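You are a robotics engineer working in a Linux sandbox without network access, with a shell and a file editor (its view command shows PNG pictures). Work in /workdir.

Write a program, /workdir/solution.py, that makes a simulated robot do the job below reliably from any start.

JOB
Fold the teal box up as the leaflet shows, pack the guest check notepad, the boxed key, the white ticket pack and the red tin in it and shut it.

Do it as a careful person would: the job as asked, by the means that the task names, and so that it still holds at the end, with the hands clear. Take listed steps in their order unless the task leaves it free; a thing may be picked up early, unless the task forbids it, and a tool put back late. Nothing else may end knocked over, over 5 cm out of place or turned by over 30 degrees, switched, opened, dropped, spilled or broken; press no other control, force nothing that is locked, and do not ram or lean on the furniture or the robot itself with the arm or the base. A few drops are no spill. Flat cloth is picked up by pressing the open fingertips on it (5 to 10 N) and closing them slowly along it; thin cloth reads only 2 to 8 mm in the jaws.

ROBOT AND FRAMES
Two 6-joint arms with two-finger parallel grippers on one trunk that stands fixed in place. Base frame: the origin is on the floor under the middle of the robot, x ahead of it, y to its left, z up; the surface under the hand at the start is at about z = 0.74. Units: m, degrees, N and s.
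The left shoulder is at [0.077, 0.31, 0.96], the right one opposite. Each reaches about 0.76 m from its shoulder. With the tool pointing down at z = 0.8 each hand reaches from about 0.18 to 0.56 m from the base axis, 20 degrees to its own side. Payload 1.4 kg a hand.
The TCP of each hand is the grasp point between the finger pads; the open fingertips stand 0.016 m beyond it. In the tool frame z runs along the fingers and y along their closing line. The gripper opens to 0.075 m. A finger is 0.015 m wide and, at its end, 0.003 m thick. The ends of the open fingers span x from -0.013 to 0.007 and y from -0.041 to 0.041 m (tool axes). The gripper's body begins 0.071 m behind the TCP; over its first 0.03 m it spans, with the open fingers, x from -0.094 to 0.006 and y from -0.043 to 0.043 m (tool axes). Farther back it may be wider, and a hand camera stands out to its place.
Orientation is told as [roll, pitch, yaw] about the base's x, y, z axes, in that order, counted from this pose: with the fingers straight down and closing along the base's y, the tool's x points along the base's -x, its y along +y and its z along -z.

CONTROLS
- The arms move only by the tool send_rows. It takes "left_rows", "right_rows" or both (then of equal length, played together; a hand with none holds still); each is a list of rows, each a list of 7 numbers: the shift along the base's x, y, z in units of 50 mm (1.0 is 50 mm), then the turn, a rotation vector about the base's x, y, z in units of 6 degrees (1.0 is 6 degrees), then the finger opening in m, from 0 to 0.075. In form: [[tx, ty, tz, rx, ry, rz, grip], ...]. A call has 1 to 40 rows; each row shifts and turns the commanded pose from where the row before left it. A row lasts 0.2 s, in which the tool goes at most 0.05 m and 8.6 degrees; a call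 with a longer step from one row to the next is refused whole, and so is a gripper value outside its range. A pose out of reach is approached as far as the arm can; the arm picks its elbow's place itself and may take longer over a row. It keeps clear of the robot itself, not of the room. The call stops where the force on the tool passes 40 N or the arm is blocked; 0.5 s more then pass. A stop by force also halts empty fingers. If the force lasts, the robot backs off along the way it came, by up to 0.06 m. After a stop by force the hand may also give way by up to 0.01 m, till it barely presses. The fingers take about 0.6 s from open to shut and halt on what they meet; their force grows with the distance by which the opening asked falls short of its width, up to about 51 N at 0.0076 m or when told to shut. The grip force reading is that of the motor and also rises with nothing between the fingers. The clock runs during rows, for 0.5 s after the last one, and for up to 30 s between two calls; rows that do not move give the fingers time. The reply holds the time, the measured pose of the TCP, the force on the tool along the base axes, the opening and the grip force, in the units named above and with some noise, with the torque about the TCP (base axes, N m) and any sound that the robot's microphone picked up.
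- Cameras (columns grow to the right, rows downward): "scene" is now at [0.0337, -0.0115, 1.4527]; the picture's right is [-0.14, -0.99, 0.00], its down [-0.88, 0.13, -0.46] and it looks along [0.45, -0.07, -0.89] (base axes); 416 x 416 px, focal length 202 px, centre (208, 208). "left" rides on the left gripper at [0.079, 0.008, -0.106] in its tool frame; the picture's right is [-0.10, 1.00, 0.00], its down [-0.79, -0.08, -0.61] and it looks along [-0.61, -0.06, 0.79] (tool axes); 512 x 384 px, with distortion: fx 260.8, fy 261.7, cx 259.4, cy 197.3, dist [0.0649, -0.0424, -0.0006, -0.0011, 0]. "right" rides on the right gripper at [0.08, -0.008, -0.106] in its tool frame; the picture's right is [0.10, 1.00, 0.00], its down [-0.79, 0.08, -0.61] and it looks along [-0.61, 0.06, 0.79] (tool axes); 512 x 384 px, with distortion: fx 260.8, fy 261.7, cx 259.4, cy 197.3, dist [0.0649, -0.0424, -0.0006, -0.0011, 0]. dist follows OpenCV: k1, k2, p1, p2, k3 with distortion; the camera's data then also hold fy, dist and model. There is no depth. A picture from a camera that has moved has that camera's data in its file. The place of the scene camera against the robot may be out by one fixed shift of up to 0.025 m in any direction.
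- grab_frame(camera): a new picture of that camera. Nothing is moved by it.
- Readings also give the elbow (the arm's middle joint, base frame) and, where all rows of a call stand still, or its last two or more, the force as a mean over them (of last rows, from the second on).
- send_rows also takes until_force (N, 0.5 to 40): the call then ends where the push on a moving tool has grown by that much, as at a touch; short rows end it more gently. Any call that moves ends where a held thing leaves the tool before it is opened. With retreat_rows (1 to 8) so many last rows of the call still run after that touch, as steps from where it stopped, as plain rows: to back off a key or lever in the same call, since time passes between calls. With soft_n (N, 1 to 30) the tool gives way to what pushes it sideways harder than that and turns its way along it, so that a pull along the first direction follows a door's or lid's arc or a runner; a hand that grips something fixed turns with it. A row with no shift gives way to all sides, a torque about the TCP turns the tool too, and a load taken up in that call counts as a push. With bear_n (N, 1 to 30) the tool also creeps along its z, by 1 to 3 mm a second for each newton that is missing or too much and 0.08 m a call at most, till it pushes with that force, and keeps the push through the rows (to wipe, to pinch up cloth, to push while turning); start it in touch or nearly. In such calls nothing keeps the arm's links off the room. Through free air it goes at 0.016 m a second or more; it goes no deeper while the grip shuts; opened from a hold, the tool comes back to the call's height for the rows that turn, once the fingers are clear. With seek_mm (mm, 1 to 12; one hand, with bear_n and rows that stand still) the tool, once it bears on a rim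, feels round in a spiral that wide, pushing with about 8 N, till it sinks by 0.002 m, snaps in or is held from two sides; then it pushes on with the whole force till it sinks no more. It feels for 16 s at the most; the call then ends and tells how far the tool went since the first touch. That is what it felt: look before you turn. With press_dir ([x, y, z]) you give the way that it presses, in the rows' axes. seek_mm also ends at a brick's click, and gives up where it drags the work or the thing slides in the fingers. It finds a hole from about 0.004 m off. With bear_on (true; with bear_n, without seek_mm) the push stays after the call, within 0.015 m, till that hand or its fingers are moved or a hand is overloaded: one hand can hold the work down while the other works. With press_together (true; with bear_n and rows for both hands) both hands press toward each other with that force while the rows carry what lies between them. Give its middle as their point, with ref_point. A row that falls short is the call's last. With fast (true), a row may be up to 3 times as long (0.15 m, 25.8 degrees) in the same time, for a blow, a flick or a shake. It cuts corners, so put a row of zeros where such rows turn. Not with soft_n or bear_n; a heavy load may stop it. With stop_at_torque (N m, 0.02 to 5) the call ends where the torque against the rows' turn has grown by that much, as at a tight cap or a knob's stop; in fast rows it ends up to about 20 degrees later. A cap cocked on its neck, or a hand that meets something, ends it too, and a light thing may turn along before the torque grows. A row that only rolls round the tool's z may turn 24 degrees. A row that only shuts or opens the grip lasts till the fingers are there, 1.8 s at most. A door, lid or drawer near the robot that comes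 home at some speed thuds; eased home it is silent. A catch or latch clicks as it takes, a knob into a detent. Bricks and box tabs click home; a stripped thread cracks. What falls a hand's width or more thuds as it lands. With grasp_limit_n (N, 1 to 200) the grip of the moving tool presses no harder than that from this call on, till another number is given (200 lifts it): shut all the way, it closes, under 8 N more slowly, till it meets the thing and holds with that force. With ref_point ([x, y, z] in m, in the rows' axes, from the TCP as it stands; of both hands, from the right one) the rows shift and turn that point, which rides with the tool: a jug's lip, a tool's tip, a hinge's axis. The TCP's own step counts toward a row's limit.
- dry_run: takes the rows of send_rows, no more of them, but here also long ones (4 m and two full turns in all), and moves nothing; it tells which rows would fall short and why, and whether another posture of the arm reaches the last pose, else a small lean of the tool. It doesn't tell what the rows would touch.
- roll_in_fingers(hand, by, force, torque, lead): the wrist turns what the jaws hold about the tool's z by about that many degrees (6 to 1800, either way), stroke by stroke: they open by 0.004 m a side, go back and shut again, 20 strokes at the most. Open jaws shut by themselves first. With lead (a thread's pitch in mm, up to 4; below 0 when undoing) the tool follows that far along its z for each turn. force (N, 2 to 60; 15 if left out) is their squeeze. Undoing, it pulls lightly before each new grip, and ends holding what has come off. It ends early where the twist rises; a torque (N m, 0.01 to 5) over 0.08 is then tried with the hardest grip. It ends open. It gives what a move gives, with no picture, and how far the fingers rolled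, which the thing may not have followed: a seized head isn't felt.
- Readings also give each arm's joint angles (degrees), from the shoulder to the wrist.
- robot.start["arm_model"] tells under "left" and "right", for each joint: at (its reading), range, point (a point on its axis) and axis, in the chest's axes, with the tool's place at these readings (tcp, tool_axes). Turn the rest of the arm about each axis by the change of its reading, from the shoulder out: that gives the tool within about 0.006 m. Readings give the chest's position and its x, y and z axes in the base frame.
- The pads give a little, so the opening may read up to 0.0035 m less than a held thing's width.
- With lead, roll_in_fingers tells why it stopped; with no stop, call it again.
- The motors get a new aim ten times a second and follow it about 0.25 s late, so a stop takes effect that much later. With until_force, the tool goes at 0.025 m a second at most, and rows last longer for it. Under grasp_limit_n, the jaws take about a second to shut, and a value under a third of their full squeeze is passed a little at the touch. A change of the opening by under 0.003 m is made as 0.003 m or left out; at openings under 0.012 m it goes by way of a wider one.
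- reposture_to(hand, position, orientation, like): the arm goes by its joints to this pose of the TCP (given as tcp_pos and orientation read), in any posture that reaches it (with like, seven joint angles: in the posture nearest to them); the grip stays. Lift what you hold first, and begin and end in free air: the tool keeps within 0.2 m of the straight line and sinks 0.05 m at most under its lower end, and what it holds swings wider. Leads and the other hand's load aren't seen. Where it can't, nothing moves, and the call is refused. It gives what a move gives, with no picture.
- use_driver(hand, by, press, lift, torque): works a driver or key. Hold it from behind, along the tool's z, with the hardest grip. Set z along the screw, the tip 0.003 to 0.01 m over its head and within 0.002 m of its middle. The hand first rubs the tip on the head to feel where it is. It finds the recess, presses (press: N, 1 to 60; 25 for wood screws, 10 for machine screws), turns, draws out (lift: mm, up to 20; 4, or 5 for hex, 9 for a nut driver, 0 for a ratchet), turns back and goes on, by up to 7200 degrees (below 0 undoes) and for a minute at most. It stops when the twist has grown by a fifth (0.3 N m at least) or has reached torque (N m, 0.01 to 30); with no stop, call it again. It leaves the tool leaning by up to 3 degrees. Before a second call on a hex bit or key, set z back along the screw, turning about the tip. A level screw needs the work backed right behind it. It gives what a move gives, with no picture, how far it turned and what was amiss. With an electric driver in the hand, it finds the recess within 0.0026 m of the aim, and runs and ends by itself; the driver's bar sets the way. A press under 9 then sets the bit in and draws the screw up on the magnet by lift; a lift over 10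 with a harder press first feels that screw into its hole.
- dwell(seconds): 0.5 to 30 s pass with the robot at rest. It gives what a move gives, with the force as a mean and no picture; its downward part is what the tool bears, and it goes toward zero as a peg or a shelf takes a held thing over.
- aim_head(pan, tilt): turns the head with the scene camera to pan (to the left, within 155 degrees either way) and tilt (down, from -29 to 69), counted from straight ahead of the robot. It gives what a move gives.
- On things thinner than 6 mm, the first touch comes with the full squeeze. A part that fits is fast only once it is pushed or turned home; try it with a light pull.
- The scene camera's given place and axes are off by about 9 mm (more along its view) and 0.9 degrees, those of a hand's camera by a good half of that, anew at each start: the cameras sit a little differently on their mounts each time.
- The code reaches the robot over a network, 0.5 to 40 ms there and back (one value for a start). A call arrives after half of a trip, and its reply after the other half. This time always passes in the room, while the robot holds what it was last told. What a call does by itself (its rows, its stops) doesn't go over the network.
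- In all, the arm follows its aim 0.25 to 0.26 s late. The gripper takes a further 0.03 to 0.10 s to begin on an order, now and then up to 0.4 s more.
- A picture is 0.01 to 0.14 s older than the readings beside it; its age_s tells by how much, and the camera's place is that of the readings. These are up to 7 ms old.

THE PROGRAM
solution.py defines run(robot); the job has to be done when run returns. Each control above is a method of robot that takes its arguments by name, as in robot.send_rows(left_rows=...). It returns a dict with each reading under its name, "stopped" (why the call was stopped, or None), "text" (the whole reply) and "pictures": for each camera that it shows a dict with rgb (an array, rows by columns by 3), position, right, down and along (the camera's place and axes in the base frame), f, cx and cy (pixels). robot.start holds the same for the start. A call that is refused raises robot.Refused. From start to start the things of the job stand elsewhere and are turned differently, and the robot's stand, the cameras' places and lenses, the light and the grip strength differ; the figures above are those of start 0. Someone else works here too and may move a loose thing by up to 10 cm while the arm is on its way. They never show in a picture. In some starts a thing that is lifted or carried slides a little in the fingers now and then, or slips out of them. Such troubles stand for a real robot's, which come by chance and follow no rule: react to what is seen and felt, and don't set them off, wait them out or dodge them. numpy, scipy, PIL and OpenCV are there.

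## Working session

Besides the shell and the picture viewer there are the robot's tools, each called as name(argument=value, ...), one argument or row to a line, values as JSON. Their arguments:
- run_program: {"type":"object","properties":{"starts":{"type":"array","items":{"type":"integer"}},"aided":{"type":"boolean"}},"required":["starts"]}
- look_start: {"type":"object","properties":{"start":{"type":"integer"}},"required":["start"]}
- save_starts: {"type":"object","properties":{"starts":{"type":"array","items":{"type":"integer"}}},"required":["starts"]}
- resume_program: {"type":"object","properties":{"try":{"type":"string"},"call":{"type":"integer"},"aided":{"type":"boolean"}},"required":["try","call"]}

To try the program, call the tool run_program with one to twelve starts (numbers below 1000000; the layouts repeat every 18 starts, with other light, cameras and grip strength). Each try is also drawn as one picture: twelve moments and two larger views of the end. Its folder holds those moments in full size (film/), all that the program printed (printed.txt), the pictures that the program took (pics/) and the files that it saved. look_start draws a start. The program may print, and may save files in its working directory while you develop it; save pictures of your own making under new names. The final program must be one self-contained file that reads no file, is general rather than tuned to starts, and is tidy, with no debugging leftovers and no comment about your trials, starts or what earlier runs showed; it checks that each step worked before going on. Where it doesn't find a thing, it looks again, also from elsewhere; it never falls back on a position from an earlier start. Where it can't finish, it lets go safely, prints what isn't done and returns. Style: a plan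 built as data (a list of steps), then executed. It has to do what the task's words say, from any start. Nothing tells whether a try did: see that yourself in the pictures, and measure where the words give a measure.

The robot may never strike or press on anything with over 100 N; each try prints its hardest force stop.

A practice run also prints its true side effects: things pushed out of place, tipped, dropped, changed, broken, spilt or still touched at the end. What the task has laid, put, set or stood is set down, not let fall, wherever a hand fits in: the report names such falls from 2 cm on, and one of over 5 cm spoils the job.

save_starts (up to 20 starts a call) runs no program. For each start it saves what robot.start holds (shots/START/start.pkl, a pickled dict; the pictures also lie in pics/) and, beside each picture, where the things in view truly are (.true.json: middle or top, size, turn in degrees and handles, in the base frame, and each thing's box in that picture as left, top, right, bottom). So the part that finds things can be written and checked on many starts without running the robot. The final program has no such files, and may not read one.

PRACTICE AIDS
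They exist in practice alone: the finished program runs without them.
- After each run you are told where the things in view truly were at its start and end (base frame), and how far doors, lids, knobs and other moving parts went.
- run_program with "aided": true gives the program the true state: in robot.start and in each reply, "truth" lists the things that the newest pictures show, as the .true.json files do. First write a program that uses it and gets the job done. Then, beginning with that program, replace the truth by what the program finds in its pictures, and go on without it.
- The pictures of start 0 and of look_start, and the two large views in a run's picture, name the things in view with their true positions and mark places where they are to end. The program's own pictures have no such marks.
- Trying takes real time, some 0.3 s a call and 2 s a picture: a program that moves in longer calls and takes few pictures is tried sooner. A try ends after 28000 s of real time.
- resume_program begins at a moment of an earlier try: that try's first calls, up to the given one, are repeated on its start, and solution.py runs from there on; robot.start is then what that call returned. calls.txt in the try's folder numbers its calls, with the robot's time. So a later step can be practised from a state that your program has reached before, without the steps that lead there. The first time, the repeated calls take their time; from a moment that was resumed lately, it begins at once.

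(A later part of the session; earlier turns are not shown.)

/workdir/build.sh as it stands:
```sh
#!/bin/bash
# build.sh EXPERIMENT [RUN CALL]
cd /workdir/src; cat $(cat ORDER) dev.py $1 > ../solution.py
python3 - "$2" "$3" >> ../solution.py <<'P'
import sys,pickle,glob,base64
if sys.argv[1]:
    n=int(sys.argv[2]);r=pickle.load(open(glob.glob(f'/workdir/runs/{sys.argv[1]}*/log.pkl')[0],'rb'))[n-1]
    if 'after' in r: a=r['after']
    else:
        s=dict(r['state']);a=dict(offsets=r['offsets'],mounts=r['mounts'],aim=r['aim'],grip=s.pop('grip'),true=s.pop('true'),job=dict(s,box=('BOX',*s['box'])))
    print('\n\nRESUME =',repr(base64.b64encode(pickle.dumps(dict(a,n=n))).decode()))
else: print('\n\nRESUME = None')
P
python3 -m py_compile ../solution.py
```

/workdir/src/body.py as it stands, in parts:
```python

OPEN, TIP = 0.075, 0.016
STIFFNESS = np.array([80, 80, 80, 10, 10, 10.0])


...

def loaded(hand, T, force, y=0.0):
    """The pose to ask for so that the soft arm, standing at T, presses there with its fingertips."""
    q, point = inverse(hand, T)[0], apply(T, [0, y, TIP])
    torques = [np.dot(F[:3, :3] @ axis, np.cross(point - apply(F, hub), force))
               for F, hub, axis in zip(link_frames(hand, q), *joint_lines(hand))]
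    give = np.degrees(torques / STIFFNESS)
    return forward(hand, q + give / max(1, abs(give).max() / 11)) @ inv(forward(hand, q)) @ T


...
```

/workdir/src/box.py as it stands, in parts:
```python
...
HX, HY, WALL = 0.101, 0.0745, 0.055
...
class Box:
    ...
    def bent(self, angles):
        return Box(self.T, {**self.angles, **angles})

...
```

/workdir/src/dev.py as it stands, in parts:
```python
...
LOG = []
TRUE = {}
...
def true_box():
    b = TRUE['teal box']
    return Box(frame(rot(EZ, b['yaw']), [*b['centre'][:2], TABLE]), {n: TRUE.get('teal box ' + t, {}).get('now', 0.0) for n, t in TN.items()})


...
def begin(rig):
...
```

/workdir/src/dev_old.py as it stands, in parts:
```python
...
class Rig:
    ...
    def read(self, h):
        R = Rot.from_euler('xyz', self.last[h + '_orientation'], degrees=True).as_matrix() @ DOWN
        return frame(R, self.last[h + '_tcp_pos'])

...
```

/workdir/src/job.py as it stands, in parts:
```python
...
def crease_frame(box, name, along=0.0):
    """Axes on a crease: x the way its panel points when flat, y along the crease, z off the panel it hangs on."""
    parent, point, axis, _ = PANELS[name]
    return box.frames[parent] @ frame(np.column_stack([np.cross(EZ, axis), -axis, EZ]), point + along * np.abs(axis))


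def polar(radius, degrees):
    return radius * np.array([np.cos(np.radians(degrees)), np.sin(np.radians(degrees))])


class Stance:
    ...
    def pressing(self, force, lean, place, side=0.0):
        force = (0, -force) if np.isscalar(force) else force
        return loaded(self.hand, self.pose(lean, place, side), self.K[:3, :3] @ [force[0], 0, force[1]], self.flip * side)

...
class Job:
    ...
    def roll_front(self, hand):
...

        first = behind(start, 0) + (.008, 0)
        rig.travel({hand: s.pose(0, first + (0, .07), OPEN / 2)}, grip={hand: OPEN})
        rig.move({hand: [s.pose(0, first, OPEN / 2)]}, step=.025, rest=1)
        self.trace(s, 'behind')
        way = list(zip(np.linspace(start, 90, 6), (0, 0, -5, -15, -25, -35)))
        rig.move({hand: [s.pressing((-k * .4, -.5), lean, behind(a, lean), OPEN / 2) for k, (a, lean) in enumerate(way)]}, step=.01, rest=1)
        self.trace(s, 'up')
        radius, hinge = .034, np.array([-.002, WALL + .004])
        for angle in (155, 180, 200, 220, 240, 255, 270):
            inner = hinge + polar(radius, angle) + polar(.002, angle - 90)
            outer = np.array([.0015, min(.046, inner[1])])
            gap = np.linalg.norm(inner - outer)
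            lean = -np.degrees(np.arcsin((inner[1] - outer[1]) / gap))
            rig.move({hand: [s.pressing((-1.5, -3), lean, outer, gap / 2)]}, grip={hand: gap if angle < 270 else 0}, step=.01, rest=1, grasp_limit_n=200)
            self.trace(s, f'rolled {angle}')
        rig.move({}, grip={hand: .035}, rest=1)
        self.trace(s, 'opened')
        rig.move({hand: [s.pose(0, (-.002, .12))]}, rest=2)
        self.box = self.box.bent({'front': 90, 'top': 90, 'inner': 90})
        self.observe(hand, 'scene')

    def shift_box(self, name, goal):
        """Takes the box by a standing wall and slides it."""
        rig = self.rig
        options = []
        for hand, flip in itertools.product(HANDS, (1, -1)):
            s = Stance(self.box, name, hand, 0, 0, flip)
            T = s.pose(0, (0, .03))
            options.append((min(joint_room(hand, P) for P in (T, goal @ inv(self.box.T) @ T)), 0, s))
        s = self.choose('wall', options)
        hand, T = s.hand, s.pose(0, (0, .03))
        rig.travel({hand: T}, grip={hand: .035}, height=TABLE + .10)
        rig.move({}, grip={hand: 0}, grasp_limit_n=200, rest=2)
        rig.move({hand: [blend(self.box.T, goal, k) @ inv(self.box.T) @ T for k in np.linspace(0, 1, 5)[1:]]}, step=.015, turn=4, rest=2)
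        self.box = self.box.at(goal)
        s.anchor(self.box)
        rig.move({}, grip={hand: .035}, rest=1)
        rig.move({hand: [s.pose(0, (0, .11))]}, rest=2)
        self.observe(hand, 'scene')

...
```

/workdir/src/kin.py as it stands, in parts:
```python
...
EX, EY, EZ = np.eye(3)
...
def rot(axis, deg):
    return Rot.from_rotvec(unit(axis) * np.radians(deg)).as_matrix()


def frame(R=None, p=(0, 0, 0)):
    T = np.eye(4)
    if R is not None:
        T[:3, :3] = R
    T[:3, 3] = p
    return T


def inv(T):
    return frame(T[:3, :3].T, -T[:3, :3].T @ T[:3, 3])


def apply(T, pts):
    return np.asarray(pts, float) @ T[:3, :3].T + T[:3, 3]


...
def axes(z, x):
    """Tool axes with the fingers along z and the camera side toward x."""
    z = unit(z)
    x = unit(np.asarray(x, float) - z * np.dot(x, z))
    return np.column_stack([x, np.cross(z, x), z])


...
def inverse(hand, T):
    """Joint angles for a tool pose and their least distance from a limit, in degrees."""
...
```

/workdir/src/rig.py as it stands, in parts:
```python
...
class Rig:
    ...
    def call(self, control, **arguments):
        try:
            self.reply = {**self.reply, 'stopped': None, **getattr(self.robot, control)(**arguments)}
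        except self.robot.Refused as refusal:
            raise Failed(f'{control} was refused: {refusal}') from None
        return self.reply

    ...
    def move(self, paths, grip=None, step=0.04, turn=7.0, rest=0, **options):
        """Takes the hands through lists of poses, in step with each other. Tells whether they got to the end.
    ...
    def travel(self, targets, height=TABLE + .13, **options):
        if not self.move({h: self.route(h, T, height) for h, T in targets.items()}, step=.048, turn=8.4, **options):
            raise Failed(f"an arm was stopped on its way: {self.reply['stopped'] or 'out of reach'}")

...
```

resume_program(
  try="026_start0",
  call=102,
  aided=true,
)

```text
start 0: the program ran to its end; ended at 397 s after 109 calls; force stops 0; side effects: order box lid is still touched; picture: runs/027_start0/film.png
truly, at the start (base frame, m): teal box middle [0.442, -0.293, 0.741], turned -3.0 degrees; guest check notepad middle [0.525, 0.176, 0.748], turned 109.0 degrees; teal box inside top [0.442, -0.292, 0.742], turned -3.0 degrees; boxed key middle [0.41, 0.143, 0.748], turned -101.0 degrees; white ticket pack middle [0.635, 0.149, 0.748], turned 20.0 degrees; red tin middle [0.408, 0.257, 0.748], turned 173.0 degrees; teal box left back ear middle [0.318, -0.186, 0.741], turned to 0.0 degrees (shut 90.0, open 0.0); teal box left lid wing middle [0.332, -0.084, 0.741], turned to 0.0 degrees (shut 90.0, open 0.0); teal box left side middle [0.313, -0.288, 0.741], turned to 0.0 degrees (shut 90.0, open 0.0); teal box back wall middle [0.446, -0.191, 0.741], turned to -0.0 degrees (shut 90.0, open 0.0); teal box lid middle [0.451, -0.093, 0.741], turned to 0.0 degrees (shut 90.0, open 0.0); teal box left front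 ear middle [0.309, -0.389, 0.741], turned to -0.0 degrees (shut 90.0, open 0.0); teal box lid flap middle [0.455, 0.001, 0.741], turned to -0.0 degrees (shut 90.0, open 0.0); teal box front wall middle [0.437, -0.396, 0.741], turned to -0.0 degrees (shut 90.0, open 0.0); teal box right back ear middle [0.575, -0.198, 0.741], turned to 0.0 degrees (shut 90.0, open 0.0); teal box right lid wing middle [0.57, -0.095, 0.741], turned to 0.0 degrees (shut 90.0, open 0.0)
truly, at the end (base frame, m): teal box middle [0.417, -0.284, 0.741], turned 1.0 degrees; guest check notepad middle [0.525, 0.176, 0.748], turned 109.0 degrees; teal box inside top [0.417, -0.282, 0.742], turned 1.0 degrees; boxed key middle [0.41, 0.143, 0.748], turned -101.0 degrees; white ticket pack middle [0.635, 0.149, 0.748], turned 20.0 degrees; red tin middle [0.408, 0.257, 0.748], turned 173.0 degrees; teal box lid flap middle [0.411, 0.012, 0.741], turned to 1.2 degrees (shut 90.0, open 0.0); teal box inner wall middle [0.419, -0.37, 0.8], turned to 85.8 degrees (shut 90.0, open 0.0); teal box lid middle [0.413, -0.083, 0.741], turned to 0.1 degrees (shut 90.0, open 0.0); teal box wall top middle [0.419, -0.394, 0.786], turned to 17.7 degrees (shut 90.0, open 0.0); teal box left lid wing middle [0.294, -0.082, 0.741], turned to 0.3 degrees (shut 90.0, open 0.0); teal box front wall middle [0.419, -0.376, 0.762], turned to 50.6 degrees (shut 90.0, open 0.0); teal box left front ear middle [0.345, -0.358, 0.769], turned to 87.8 degrees (shut 90.0, open 0.0); teal box right front ear middle [0.491, -0.355, 0.769], turned to 88.3 degrees (shut 90.0, open 0.0); teal box left side middle [0.315, -0.286, 0.769], turned to 87.7 degrees (shut 90.0, open 0.0); teal box right side middle [0.519, -0.282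, 0.769], turned to 87.7 degrees (shut 90.0, open 0.0)
truly, parts that move: teal box left back ear turns from 90 (shut) to 0 (open) degrees: 0 at the start, -4.4 to 149.8 on the way, 83.4 at the end; teal box left lid wing turns from 90 (shut) to 0 (open) degrees: 0 at the start, 0 to 0.4 on the way, 0.3 at the end; teal box left side turns from 90 (shut) to 0 (open) degrees: 0 at the start, 0 to 90.1 on the way, 87.7 at the end; teal box back wall turns from 90 (shut) to 0 (open) degrees: -0 at the start, -3.7 to 0.3 on the way, -0 at the end; teal box lid turns from 90 (shut) to 0 (open) degrees: 0 at the start, -0.1 to 2 on the way, 0.1 at the end; teal box left front ear turns from 90 (shut) to 0 (open) degrees: -0 at the start, -4.9 to 148.1 on the way, 87.8 at the end; teal box lid flap turns from 90 (shut) to 0 (open) degrees: -0 at the start, -0 to 1.3 on the way, 1.2 at the end; teal box front wall turns from 90 (shut) to 0 (open) degrees: -0 at the start, -0.3 to 90.4 on the way, 50.6 at the end
8 [0.415, -0.283]
  see #162 [ 0.419 -0.286] 0.1 share 0.81 err [ 2  1  0 -1] front ear-:81/81
  choose inner 10.8 {'hand': 'right', 'along': 0, 'slant': 15, 'flip': -1}
  see #165 [ 0.418 -0.286] 0.5 share 0.76 err [1 1 0 0] inner:9/12 side+:91/88
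   #167 inner back [-8  3 66  0] lean -1.9 gap 74.7 0.1 F [-2  1  7] -0.3  [0.415, -0.284]
   #169 inner climbed [ 1 45  2 45] lean -1.9 gap 0.9 51.2 F [ 0  0 10] 0.0
   #172 inner shut [ 1 45  2 45] lean -2.0 gap 0.9 51.6 F [ 0 -1 10] 0.1 top:5 inner:82 [0.416, -0.284]
   #175 inner held r=0.045 [-42  16 -36  20] lean 36.1 gap 7.1 8.1 F [ 1 -2  5] -0.2 top:6 inner:143 [0.416, -0.284]
   #178 inner upright [-14  33  16  32] lean -1.2 gap 30.1 0.0 F [0 0 0] 0.0 inner:85 [0.416, -0.284]
   #182 front raised [-18  77 -17  78] lean 53.8 gap 1.2 51.0 F [2 0 4] -0.1 front:78 inner:66 side-:83 front ear-:88 side+:85 front ear+:88 [0.417, -0.283]
  see #187 [ 0.419 -0.285] 0.7 share 0.57 err [0 2 0 0] front:49/43 inner:81/83 side-:89/83 front ear-:83/88 side+:88/85 front ear+:84/88
  choose roll 23.9 {'hand': 'right', 'along': -0.01, 'slant': 0, 'flip': -1}
   #190 front behind [-22  30  53  28] lean -1.9 gap 75.0 0.1 F [ 0 -1  0] 0.0  [0.417, -0.284]
   #192 front up [-60  91   0  47] lean -36.4 gap 75.0 0.0 F [ 1 -1  0] -0.0 front:87 [0.417, -0.284]
   #194 front rolled 155 [-30  69   3  40] lean -41.2 gap 44.0 0.2 F [ 0 -2  2] 0.0 front:84 [0.417, -0.284]
   #196 front rolled 180 [-37  54  -1  38] lean -24.2 gap 40.0 0.3 F [ 0 -3  0] 0.1 front:89 top:3 inner:100 [0.417, -0.284]
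   #198 front rolled 200 [-37  47  -1  42] lean -8.0 gap 36.0 0.8 F [2 1 2] 0.0 front:90 top:4 inner:108 front ear-:90 front ear+:90 [0.417, -0.284]
   #200 front rolled 220 [-33  43  -2  41] lean -2.8 gap 31.3 1.2 F [3 2 5] 0.0 front:90 top:8 inner:112 front ear-:90 front ear+:90 [0.417, -0.284]
   #202 front rolled 240 [-25  41  -1  40] lean -2.1 gap 23.9 15.3 F [1 1 9] 0.0 front:90 top:12 inner:118 [0.417, -0.283]
   #204 front rolled 255 [-16  41   0  40] lean -2.2 gap 16.4 16.5 F [-1 -3 11] -0.1 front:90 top:22 inner:121 side-:86 [0.417, -0.283]
   #206 front rolled 270 [-10  40  -1  40] lean -2.1 gap 8.7 31.8 F [ 0  1 11] -0.1 front:90 top:41 inner:125 side-:87 side+:87 [0.417, -0.283]
   #208 front opened [-26  26   8  24] lean -3.3 gap 34.7 0.2 F [-1  0  2] 0.0 front:89 top:26 inner:120 side-:88 side+:88 [0.417, -0.283]
  see #211 [ 0.418 -0.285] 0.4 share 0.6 err [-1  2  0  0] front:90/51 top:92/18 inner:92/86 side-:87/88 side+:89/88
```

```bash
cd /workdir; head -c -2300 runs/027_start0/printed.txt
```

```text
  choose inner 23.5 {'hand': 'right', 'along': -0.02, 'slant': 0, 'flip': -1}
  see #105 [ 0.408 -0.288] -1.6 share 0.8 err [1 0 0 0] inner:-0/-0 side+:93/89
   #107 inner press [-8  0 66 -1] lean -0.8 gap 74.1 0.1 F [-3  0 21] -0.1
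   #109 inner press [-10   0  64  -1] lean -0.8 gap 74.4 0.0 F [-3 -1 21] 0.0
   #110 inner pinch [-6  0 58 -1] lean -1.0 gap 64.5 12.9 F [ 0  1 21] 0.4
   #113 inner leant [-4  1 37 35] lean 39.0 gap 53.0 6.0 F [ 1  1 18] 0.4 top:10 inner:33 [0.404, -0.287]
  see #116 [ 0.408 -0.285] -1.5 share 0.79 err [1 1 0 0] inner:6/12 side+:93/88
  choose hold 25.2 
  choose front ear+ 22.6 
  see #120 [ 0.409 -0.285] -1.5 share 0.51 err [2 1 0 0] 
  ear gap 0.0012
   #125 side+ ear held [-20  33 -19  33] lean -1.1 gap 1.2 51.5 F [1 1 1] 0.0 back:-4 front ear+:149 [0.404, -0.284]
  see #129 [ 0.411 -0.284] -2.0 share 0.71 err [ 4  2  0 -1] side+:88/86 front ear+:83/82
  choose back ear+ 16.3 
  see #131 [ 0.41  -0.284] -1.9 share 0.78 err [ 4  3  0 -1] 
  ear gap 0.0012
   #136 side+ ear held [-15  36 -16  36] lean 176.0 gap 1.5 51.6 F [1 2 2] 0.0 back:-3 back ear+:142 [0.41, -0.285]
  see #140 [ 0.413 -0.28 ] -1.5 share 0.54 err [ 1  8  0 -1] back ear+:85/81
  choose back ear- 27.6 
  see #142 [ 0.411 -0.286] -0.6 share 0.81 err [-2  1  0 -1] 
  ear gap 0.0012
   #147 side- ear held [-16  31 -17  31] lean 176.6 gap 1.2 50.6 F [0 0 0] -0.0 back ear-:150 [0.41, -0.285]
  see #151 [ 0.414 -0.284] -0.5 share 0.78 err [1 3 0 0] back ear-:77/83
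  choose front ear- 25.2 
  see #153 [ 0.416 -0.289] -0.7 share 0.6 err [ 4 -1  0 -1] 
  ear gap 0.0009
   #158 side- ear held [-22  33 -21  33] lean -0.0 gap 0.9 51.4 F [-1 -3  1] -0.0 front ear-:148 [0.415, -0.283]
  see #162 [ 0.419 -0.286] 0.1 share 0.81 err [ 2  1  0 -1] front ear-:81/81
  choose inner 10.8 {'hand': 'right', 'along': 0, 'slant': 15, 'flip': -1}
  see #165 [ 0.418 -0.286] 0.5
```

```bash
cd /workdir && python3 - <<'P'
s=open('src/job.py').read()
a=s.index("        radius, hinge = .034");b=s.index("        rig.move({}, grip={hand: .035}, rest=1)\n        self.trace(s, 'opened')")
new='''        hinge = np.array([-.002, WALL + .004])
        for angle, radius, force in ((160, .036, 1), (180, .039, 2), (200, .041, 3), (220, .043, 6), (235, .044, 7), (250, .045, 6), (260, .045, 4), (270, .045, 3)):
            inner = hinge + polar(radius, angle) + polar(.002, angle - 90)
            outer = np.array([.0015, min(.046, inner[1])])
            gap = np.linalg.norm(inner - outer)
            lean = -np.degrees(np.arcsin((inner[1] - outer[1]) / gap))
            rig.move({hand: [s.pressing((-1, -force), lean, (inner + outer) / 2)]}, grip={hand: gap if angle < 270 else 0}, step=.01, rest=1, grasp_limit_n=200)
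            self.trace(s, f'rolled {angle}')
'''
s=s[:a]+new+s[b:]
open('src/job.py','w').write(s)
P
cat > src/e9.py <<'P'


def main(rig):
    job = begin(rig)
    job.roll_front('right')
P
./build.sh e9.py 027 187
```

```text
(no output)
```

resume_program(
  try="027_start0",
  call=187,
  aided=true,
)

```text
start 0: the program ran to its end; ended at 404 s after 26 calls; force stops 0; side effects: order box flap is still touched; picture: runs/028_start0/film.png
truly, at the start (base frame, m): teal box middle [0.442, -0.293, 0.741], turned -3.0 degrees; guest check notepad middle [0.525, 0.176, 0.748], turned 109.0 degrees; teal box inside top [0.442, -0.292, 0.742], turned -3.0 degrees; boxed key middle [0.41, 0.143, 0.748], turned -101.0 degrees; white ticket pack middle [0.635, 0.149, 0.748], turned 20.0 degrees; red tin middle [0.408, 0.257, 0.748], turned 173.0 degrees; teal box left back ear middle [0.318, -0.186, 0.741], turned to 0.0 degrees (shut 90.0, open 0.0); teal box left lid wing middle [0.332, -0.084, 0.741], turned to 0.0 degrees (shut 90.0, open 0.0); teal box left side middle [0.313, -0.288, 0.741], turned to 0.0 degrees (shut 90.0, open 0.0); teal box back wall middle [0.446, -0.191, 0.741], turned to -0.0 degrees (shut 90.0, open 0.0); teal box lid middle [0.451, -0.093, 0.741], turned to 0.0 degrees (shut 90.0, open 0.0); teal box left front ear middle [0.309, -0.389, 0.741], turned to -0.0 degrees (shut 90.0, open 0.0); teal box lid flap middle [0.455, 0.001, 0.741], turned to -0.0 degrees (shut 90.0, open 0.0); teal box front wall middle [0.437, -0.396, 0.741], turned to -0.0 degrees (shut 90.0, open 0.0); teal box right back ear middle [0.575, -0.198, 0.741], turned to 0.0 degrees (shut 90.0, open 0.0); teal box right lid wing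 middle [0.57, -0.095, 0.741], turned to 0.0 degrees (shut 90.0, open 0.0)
truly, at the end (base frame, m): teal box middle [0.413, -0.301, 0.741], turned 0.0 degrees; guest check notepad middle [0.525, 0.176, 0.748], turned 109.0 degrees; teal box inside top [0.413, -0.3, 0.742], turned 0.0 degrees; boxed key middle [0.41, 0.143, 0.748], turned -101.0 degrees; white ticket pack middle [0.635, 0.149, 0.748], turned 20.0 degrees; red tin middle [0.408, 0.257, 0.748], turned 173.0 degrees; teal box lid flap middle [0.411, -0.006, 0.741], turned to 0.7 degrees (shut 90.0, open 0.0); teal box inner wall middle [0.414, -0.386, 0.798], turned to 85.8 degrees (shut 90.0, open 0.0); teal box lid middle [0.412, -0.1, 0.741], turned to 0.2 degrees (shut 90.0, open 0.0); teal box wall top middle [0.414, -0.411, 0.786], turned to 21.7 degrees (shut 90.0, open 0.0); teal box left lid wing middle [0.293, -0.097, 0.741], turned to 0.3 degrees (shut 90.0, open 0.0); teal box front wall middle [0.414, -0.393, 0.762], turned to 51.0 degrees (shut 90.0, open 0.0); teal box left front ear middle [0.341, -0.375, 0.769], turned to 87.8 degrees (shut 90.0, open 0.0); teal box right front ear middle [0.486, -0.373, 0.769], turned to 88.7 degrees (shut 90.0, open 0.0); teal box left side middle [0.311, -0.301, 0.769], turned to 88.5 degrees (shut 90.0, open 0.0); teal box right side middle [0.515, -0.3, 0.769], turned to 88.9 degrees (shut 90.0, open 0.0)
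truly, parts that move: teal box left back ear turns from 90 (shut) to 0 (open) degrees: 0 at the start, -4.2 to 149.8 on the way, 83.4 at the end; teal box left lid wing turns from 90 (shut) to 0 (open) degrees: 0 at the start, 0 to 0.4 on the way, 0.3 at the end; teal box left side turns from 90 (shut) to 0 (open) degrees: 0 at the start, 0 to 90.1 on the way, 88.5 at the end; teal box back wall turns from 90 (shut) to 0 (open) degrees: -0 at the start, -3.7 to 0.3 on the way, -0 at the end; teal box lid turns from 90 (shut) to 0 (open) degrees: 0 at the start, -0.9 to 2 on the way, 0.2 at the end; teal box left front ear turns from 90 (shut) to 0 (open) degrees: -0 at the start, -4.9 to 148.1 on the way, 87.8 at the end; teal box lid flap turns from 90 (shut) to 0 (open) degrees: -0 at the start, -0 to 1.4 on the way, 0.7 at the end; teal box front wall turns from 90 (shut) to 0 (open) degrees: -0 at the start, -0.3 to 90.5 on the way, 51 at the end
  choose roll 23.9 {'hand': 'right', 'along': -0.01, 'slant': 0, 'flip': -1}
   #190 front behind [-22  30  53  28] lean -1.7 gap 75.0 0.1 F [0 0 1] 0.0  [0.417, -0.284]
   #192 front up [-61  91  -1  47] lean -36.5 gap 75.0 0.0 F [ 2 -1  1] -0.1 front:89 [0.417, -0.284]
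   #194 front rolled 160 [-34  72   3  44] lean -37.1 gap 46.2 0.1 F [ 0 -1  1] -0.0 front:84 [0.417, -0.284]
   #196 front rolled 180 [-41  57   2  40] lean -21.1 gap 45.9 0.6 F [2 1 0] -0.0 front:85 top:3 inner:99 [0.417, -0.284]
   #198 front rolled 200 [-43  42   0  39] lean -3.5 gap 43.1 0.8 F [2 4 0] 0.0 front:89 top:4 inner:112 [0.417, -0.284]
   #200 front rolled 220 [-39  32  -1  30] lean -2.4 gap 38.1 0.2 F [ 0 -1  4] 0.0 front:90 top:8 inner:120 [0.417, -0.284]
   #202 front rolled 235 [-31  26   0  25] lean -2.0 gap 30.4 1.0 F [0 0 4] -0.0 front:90 top:19 inner:122 side-:86 [0.417, -0.284]
   #204 front rolled 250 [-21  24   0  23] lean -1.4 gap 21.7 5.9 F [ 2 -1  7] -0.1 front:90 top:30 inner:124 side-:87 side+:87 [0.417, -0.284]
  ! 205 ['roll_front', 'main', 'run'] stopped in row 2 (right hand): the held thing left the tool; the commanded pose is now the []
   #206 front rolled 260 [-11  16   1  16] lean -1.1 gap 11.5 2.3 F [0 0 0] -0.0 front:90 top:44 inner:127 side-:88 front ear-:90 side+:88 [0.417, -0.284]
   #208 front rolled 270 [-8 16 -3 15] lean -0.9 gap 5.3 51.3 F [0 1 5] -0.1 front:90 top:52 inner:127 side-:88 front ear-:90 side+:88 [0.417, -0.281]
   #210 front opened [-25  12  11  12] lean -1.2 gap 35.3 0.9 F [0 0 1] 0.0 front:89 top:31 inner:114 side-:88 side+:88 [0.415, -0.294]
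  sound 211 heard: thud
  see #213 [ 0.415 -0.302] -0.3 share 0.6 err [-1  1  0  0] front:90/51 top:91/22 inner:91/86 side-:87/88 side+:90/89
```

```bash
cd /workdir && python3 - <<'P'
s=open('src/body.py').read()
s=s.replace('''def loaded(hand, T, force, y=0.0):
    """The pose to ask for so that the soft arm, standing at T, presses there with its fingertips."""
    q, point = inverse(hand, T)[0], apply(T, [0, y, TIP])''','''def loaded(hand, T, force, spot=(0, 0, TIP)):
    """The pose to ask for so that the soft arm, standing at T, presses there with a spot of its hand."""
    q, point = inverse(hand, T)[0], apply(T, spot)''')
s=s.replace("OPEN, TIP = 0.075, 0.016\n","OPEN, TIP = 0.075, 0.016\nSLOPE = np.array([-.026, 0, -.010])\n")
open('src/body.py','w').write(s)
s=open('src/job.py').read()
s=s.replace("[force[0], 0, force[1]], self.flip * side)","[force[0], 0, force[1]], (0, self.flip * side, TIP))")
s=s.replace("    def shift_box(",'''    def flatten_ridge(self, hand):
        """Presses the top of the front wall flat with the sloping side of the fingers."""
        rig = self.rig
        K = crease_frame(self.box, 'front')

        def pose(lean, place, force=(0, 0)):
            R = K[:3, :3] @ rot(EY, -lean) @ axes(-EZ, EX)
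            T = frame(R, apply(K, [place[0], 0, place[1]]) - R @ SLOPE)
            return loaded(hand, T, K[:3, :3] @ [force[0], 0, force[1]], SLOPE)

        def show(tag):
            rig.call('grab_frame', camera=hand)
            t = true_box()
            print('  ', len(LOG), tag, (apply(inv(K) @ rig.pose(hand), SLOPE) * 1000).round(), (K[:3, :3].T @ rig.force(hand)).round(), {n: round(t.angles[n]) for n in ('front', 'top', 'inner', 'side-', 'side+')}, TRUE['teal box']['centre'])

        start = self.box.angles['front']
        first = polar(WALL + .005, start) + (.010, 0)
        rig.travel({hand: pose(-20, first + (.02, .07))}, grip={hand: 0})
        rig.move({hand: [pose(-20, first)]}, step=.025)
        show('behind')
        rig.move({hand: [pose(-20 + 4 * k, polar(WALL + .005, a), (-.3 * k, -.2 * k)) for k, a in enumerate(np.linspace(start, 90, 6))]}, step=.01)
        show('up')
        for lean, force in ((0, 5), (10, 10), (20, 15), (30, 20), (38, 24)):
            rig.move({hand: [pose(lean, (-.002, WALL + .003), polar(force, 225 + lean * .9))]}, step=.015, turn=5, rest=1)
            show(f'{lean} {force}')
        rig.call('dwell', seconds=6)
        rig.move({hand: [pose(25, (0, WALL + .005)), pose(10, (.02, WALL + .06))]}, step=.02)
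        show('off')
        self.box = self.box.bent(true_box().angles)

    def shift_box(''')
s=s.replace("rig.move({}, grip={hand: .035}, rest=1)\n        self.trace(s, 'opened')\n        rig.move({hand: [s.pose(0, (-.002, .12))]}, rest=2)","rig.move({hand: [s.pose(0, (-.002, .02))]}, grip={hand: .02})\n        rig.move({hand: [s.pose(0, (-.002, z)) for z in (.03, .045, .06, .12)]}, grip={hand: OPEN}, step=.02, rest=2)")
open('src/job.py','w').write(s)
P
cat > src/e9.py <<'P'


def main(rig):
    job = begin(rig)
    job.flatten_ridge('right')
    if job.box.angles['front'] < 85:
        job.roll_front('right')
P
./build.sh e9.py 027 211
```

```text
(no output)
```

resume_program(
  try="027_start0",
  call=211,
  aided=true,
)

```text
start 0: the program ran to its end; ended at 439 s after 43 calls; force stops 0; side effects: order box lid is still touched; picture: runs/029_start0/film.png
truly, at the start (base frame, m): teal box middle [0.442, -0.293, 0.741], turned -3.0 degrees; guest check notepad middle [0.525, 0.176, 0.748], turned 109.0 degrees; teal box inside top [0.442, -0.292, 0.742], turned -3.0 degrees; boxed key middle [0.41, 0.143, 0.748], turned -101.0 degrees; white ticket pack middle [0.635, 0.149, 0.748], turned 20.0 degrees; red tin middle [0.408, 0.257, 0.748], turned 173.0 degrees; teal box left back ear middle [0.318, -0.186, 0.741], turned to 0.0 degrees (shut 90.0, open 0.0); teal box left lid wing middle [0.332, -0.084, 0.741], turned to 0.0 degrees (shut 90.0, open 0.0); teal box left side middle [0.313, -0.288, 0.741], turned to 0.0 degrees (shut 90.0, open 0.0); teal box back wall middle [0.446, -0.191, 0.741], turned to -0.0 degrees (shut 90.0, open 0.0); teal box lid middle [0.451, -0.093, 0.741], turned to 0.0 degrees (shut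 90.0, open 0.0); teal box left front ear middle [0.309, -0.389, 0.741], turned to -0.0 degrees (shut 90.0, open 0.0); teal box lid flap middle [0.455, 0.001, 0.741], turned to -0.0 degrees (shut 90.0, open 0.0); teal box front wall middle [0.437, -0.396, 0.741], turned to -0.0 degrees (shut 90.0, open 0.0); teal box right back ear middle [0.575, -0.198, 0.741], turned to 0.0 degrees (shut 90.0, open 0.0); teal box right lid wing middle [0.57, -0.095, 0.741], turned to 0.0 degrees (shut 90.0, open 0.0)
truly, at the end (base frame, m): teal box middle [0.417, -0.283, 0.741], turned 1.0 degrees; guest check notepad middle [0.525, 0.176, 0.748], turned 109.0 degrees; teal box inside top [0.417, -0.282, 0.742], turned 1.0 degrees; boxed key middle [0.41, 0.143, 0.748], turned -101.0 degrees; white ticket pack middle [0.635, 0.149, 0.748], turned 20.0 degrees; teal box lid flap middle [0.411, 0.012, 0.741], turned to 1.2 degrees (shut 90.0, open 0.0); teal box inner wall middle [0.419, -0.368, 0.798], turned to 85.8 degrees (shut 90.0, open 0.0); teal box lid middle [0.413, -0.083, 0.741], turned to -0.0 degrees (shut 90.0, open 0.0); teal box wall top middle [0.419, -0.393, 0.787], turned to 22.9 degrees (shut 90.0, open 0.0); teal box left lid wing middle [0.294, -0.081, 0.741], turned to 0.3 degrees (shut 90.0, open 0.0); teal box front wall middle [0.419, -0.375, 0.763], turned to 51.8 degrees (shut 90.0, open 0.0); teal box left front ear middle [0.346, -0.358, 0.769], turned to 87.8 degrees (shut 90.0, open 0.0); teal box right front ear middle [0.491, -0.355, 0.769], turned to 88.4 degrees (shut 90.0, open 0.0); teal box left side middle [0.315, -0.285, 0.769], turned to 88.0 degrees (shut 90.0, open 0.0); teal box right side middle [0.519, -0.281, 0.769], turned to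 88.0 degrees (shut 90.0, open 0.0); teal box right lid wing middle [0.532, -0.077, 0.741], turned to 0.1 degrees (shut 90.0, open 0.0)
truly, parts that move: teal box left back ear turns from 90 (shut) to 0 (open) degrees: 0 at the start, 0 to 83.4 on the way, 83.4 at the end; teal box left lid wing turns from 90 (shut) to 0 (open) degrees: 0 at the start, 0 to 0.3 on the way, 0.3 at the end; teal box left side turns from 90 (shut) to 0 (open) degrees: 0 at the start, 0 to 88 on the way, 88 at the end; teal box back wall turns from 90 (shut) to 0 (open) degrees: -0 at the start, -0.2 to -0 on the way, -0 at the end; teal box lid turns from 90 (shut) to 0 (open) degrees: 0 at the start, -0.1 to 1 on the way, -0 at the end; teal box left front ear turns from 90 (shut) to 0 (open) degrees: -0 at the start, -0 to 99.9 on the way, 87.8 at the end; teal box lid flap turns from 90 (shut) to 0 (open) degrees: -0 at the start, -0 to 1.2 on the way, 1.2 at the end; teal box front wall turns from 90 (shut) to 0 (open) degrees: -0 at the start, -0 to 90.8 on the way, 51.8 at the end
   214 behind [49.  6. 48.] [1. 0. 1.] {'front': 51, 'top': 18, 'inner': 86, 'side-': 88, 'side+': 88} [0.417, -0.284, 0.741]
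   216 up [ 1.  5. 59.] [3. 1. 2.] {'front': 90, 'top': 18, 'inner': 86, 'side-': 88, 'side+': 88} [0.417, -0.284, 0.741]
   218 0 5 [-0.  5. 58.] [5. 1. 4.] {'front': 90, 'top': 21, 'inner': 86, 'side-': 88, 'side+': 88} [0.417, -0.284, 0.741]
   220 10 10 [-1.  4. 58.] [7. 0. 8.] {'front': 91, 'top': 26, 'inner': 86, 'side-': 87, 'side+': 88} [0.417, -0.284, 0.741]
   222 20 15 [-2.  4. 58.] [ 8. -1. 13.] {'front': 91, 'top': 30, 'inner': 81, 'side-': 87, 'side+': 87} [0.417, -0.284, 0.741]
   224 30 20 [-1.  4. 59.] [ 5.  1. 15.] {'front': 91, 'top': 30, 'inner': 81, 'side-': 87, 'side+': 87} [0.417, -0.283, 0.741]
   226 38 24 [-1.  4. 59.] [ 3. -1. 15.] {'front': 91, 'top': 30, 'inner': 81, 'side-': 87, 'side+': 87} [0.417, -0.283, 0.741]
   229 off [ 19.   4. 112.] [-0.  1. -2.] {'front': 52, 'top': 18, 'inner': 81, 'side-': 87, 'side+': 87} [0.417, -0.283, 0.741]
  choose roll 24.3 {'hand': 'right', 'along': -0.01, 'slant': 0, 'flip': -1}
   #232 front behind [-30  35  45  34] lean -1.4 gap 75.0 0.1 F [1 1 1] 0.0  [0.417, -0.283]
   #234 front up [-63  92  -3  47] lean -37.0 gap 75.0 0.3 F [ 1 -1  0] -0.1 front:90 front ear-:90 [0.417, -0.283]
   #236 front rolled 160 [-34  69   3  42] lean -36.4 gap 46.2 0.8 F [-1 -3  1] -0.1 front:84 [0.417, -0.283]
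   #238 front rolled 180 [-41  56   2  39] lean -20.7 gap 46.2 0.8 F [ 2  0 -1] -0.0 front:85 inner:85 [0.417, -0.283]
   #240 front rolled 200 [-43  41   0  38] lean -3.0 gap 43.1 0.1 F [1 1 1] 0.0 front:88 top:20 inner:98 [0.417, -0.283]
   #242 front rolled 220 [-36  27  -1  25] lean -1.7 gap 35.3 0.8 F [0 0 2] -0.0 front:89 top:24 inner:113 [0.417, -0.283]
   #244 front rolled 235 [-31  17  -1  16] lean -1.4 gap 30.4 0.2 F [1 1 2] -0.0 front:90 top:25 inner:123 [0.417, -0.283]
   #246 front rolled 250 [-21  14   0  14] lean -1.4 gap 20.8 1.4 F [ 1 -1  4] -0.1 front:90 top:32 inner:128 front ear-:90 [0.417, -0.283]
   #248 front rolled 260 [-12  14   0  13] lean -1.0 gap 11.5 3.7 F [ 0 -1  3] -0.1 front:90 top:45 inner:127 front ear-:90 [0.417, -0.283]
   #250 front rolled 270 [-5 13  0 13] lean -0.6 gap 5.3 50.9 F [ 0 -2  2] -0.2 front:90 top:53 inner:127 front ear-:90 [0.417, -0.283]
  see #254 [ 0.419 -0.285] 0.6 share 0.63 err [0 1 0 0] front:90/52 top:91/23 inner:91/86
```

```bash
cd /workdir && ls && wc -l src/*.py
```

```text
__pycache__
build.sh
pics
runs
shots
solution.py
src
start0
tmp
   65 src/body.py
   79 src/box.py
  104 src/calib.py
   65 src/cam.py
  124 src/dev.py
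  112 src/dev_old.py
   27 src/e1.py
   25 src/e10.py
   16 src/e11.py
   34 src/e2.py
   42 src/e3.py
   36 src/e4.py
   53 src/e5.py
   43 src/e6.py
    9 src/e7.py
   26 src/e8.py
    7 src/e9.py
  131 src/fit.py
  322 src/job.py
  113 src/kin.py
  118 src/rig.py
 1551 total
```

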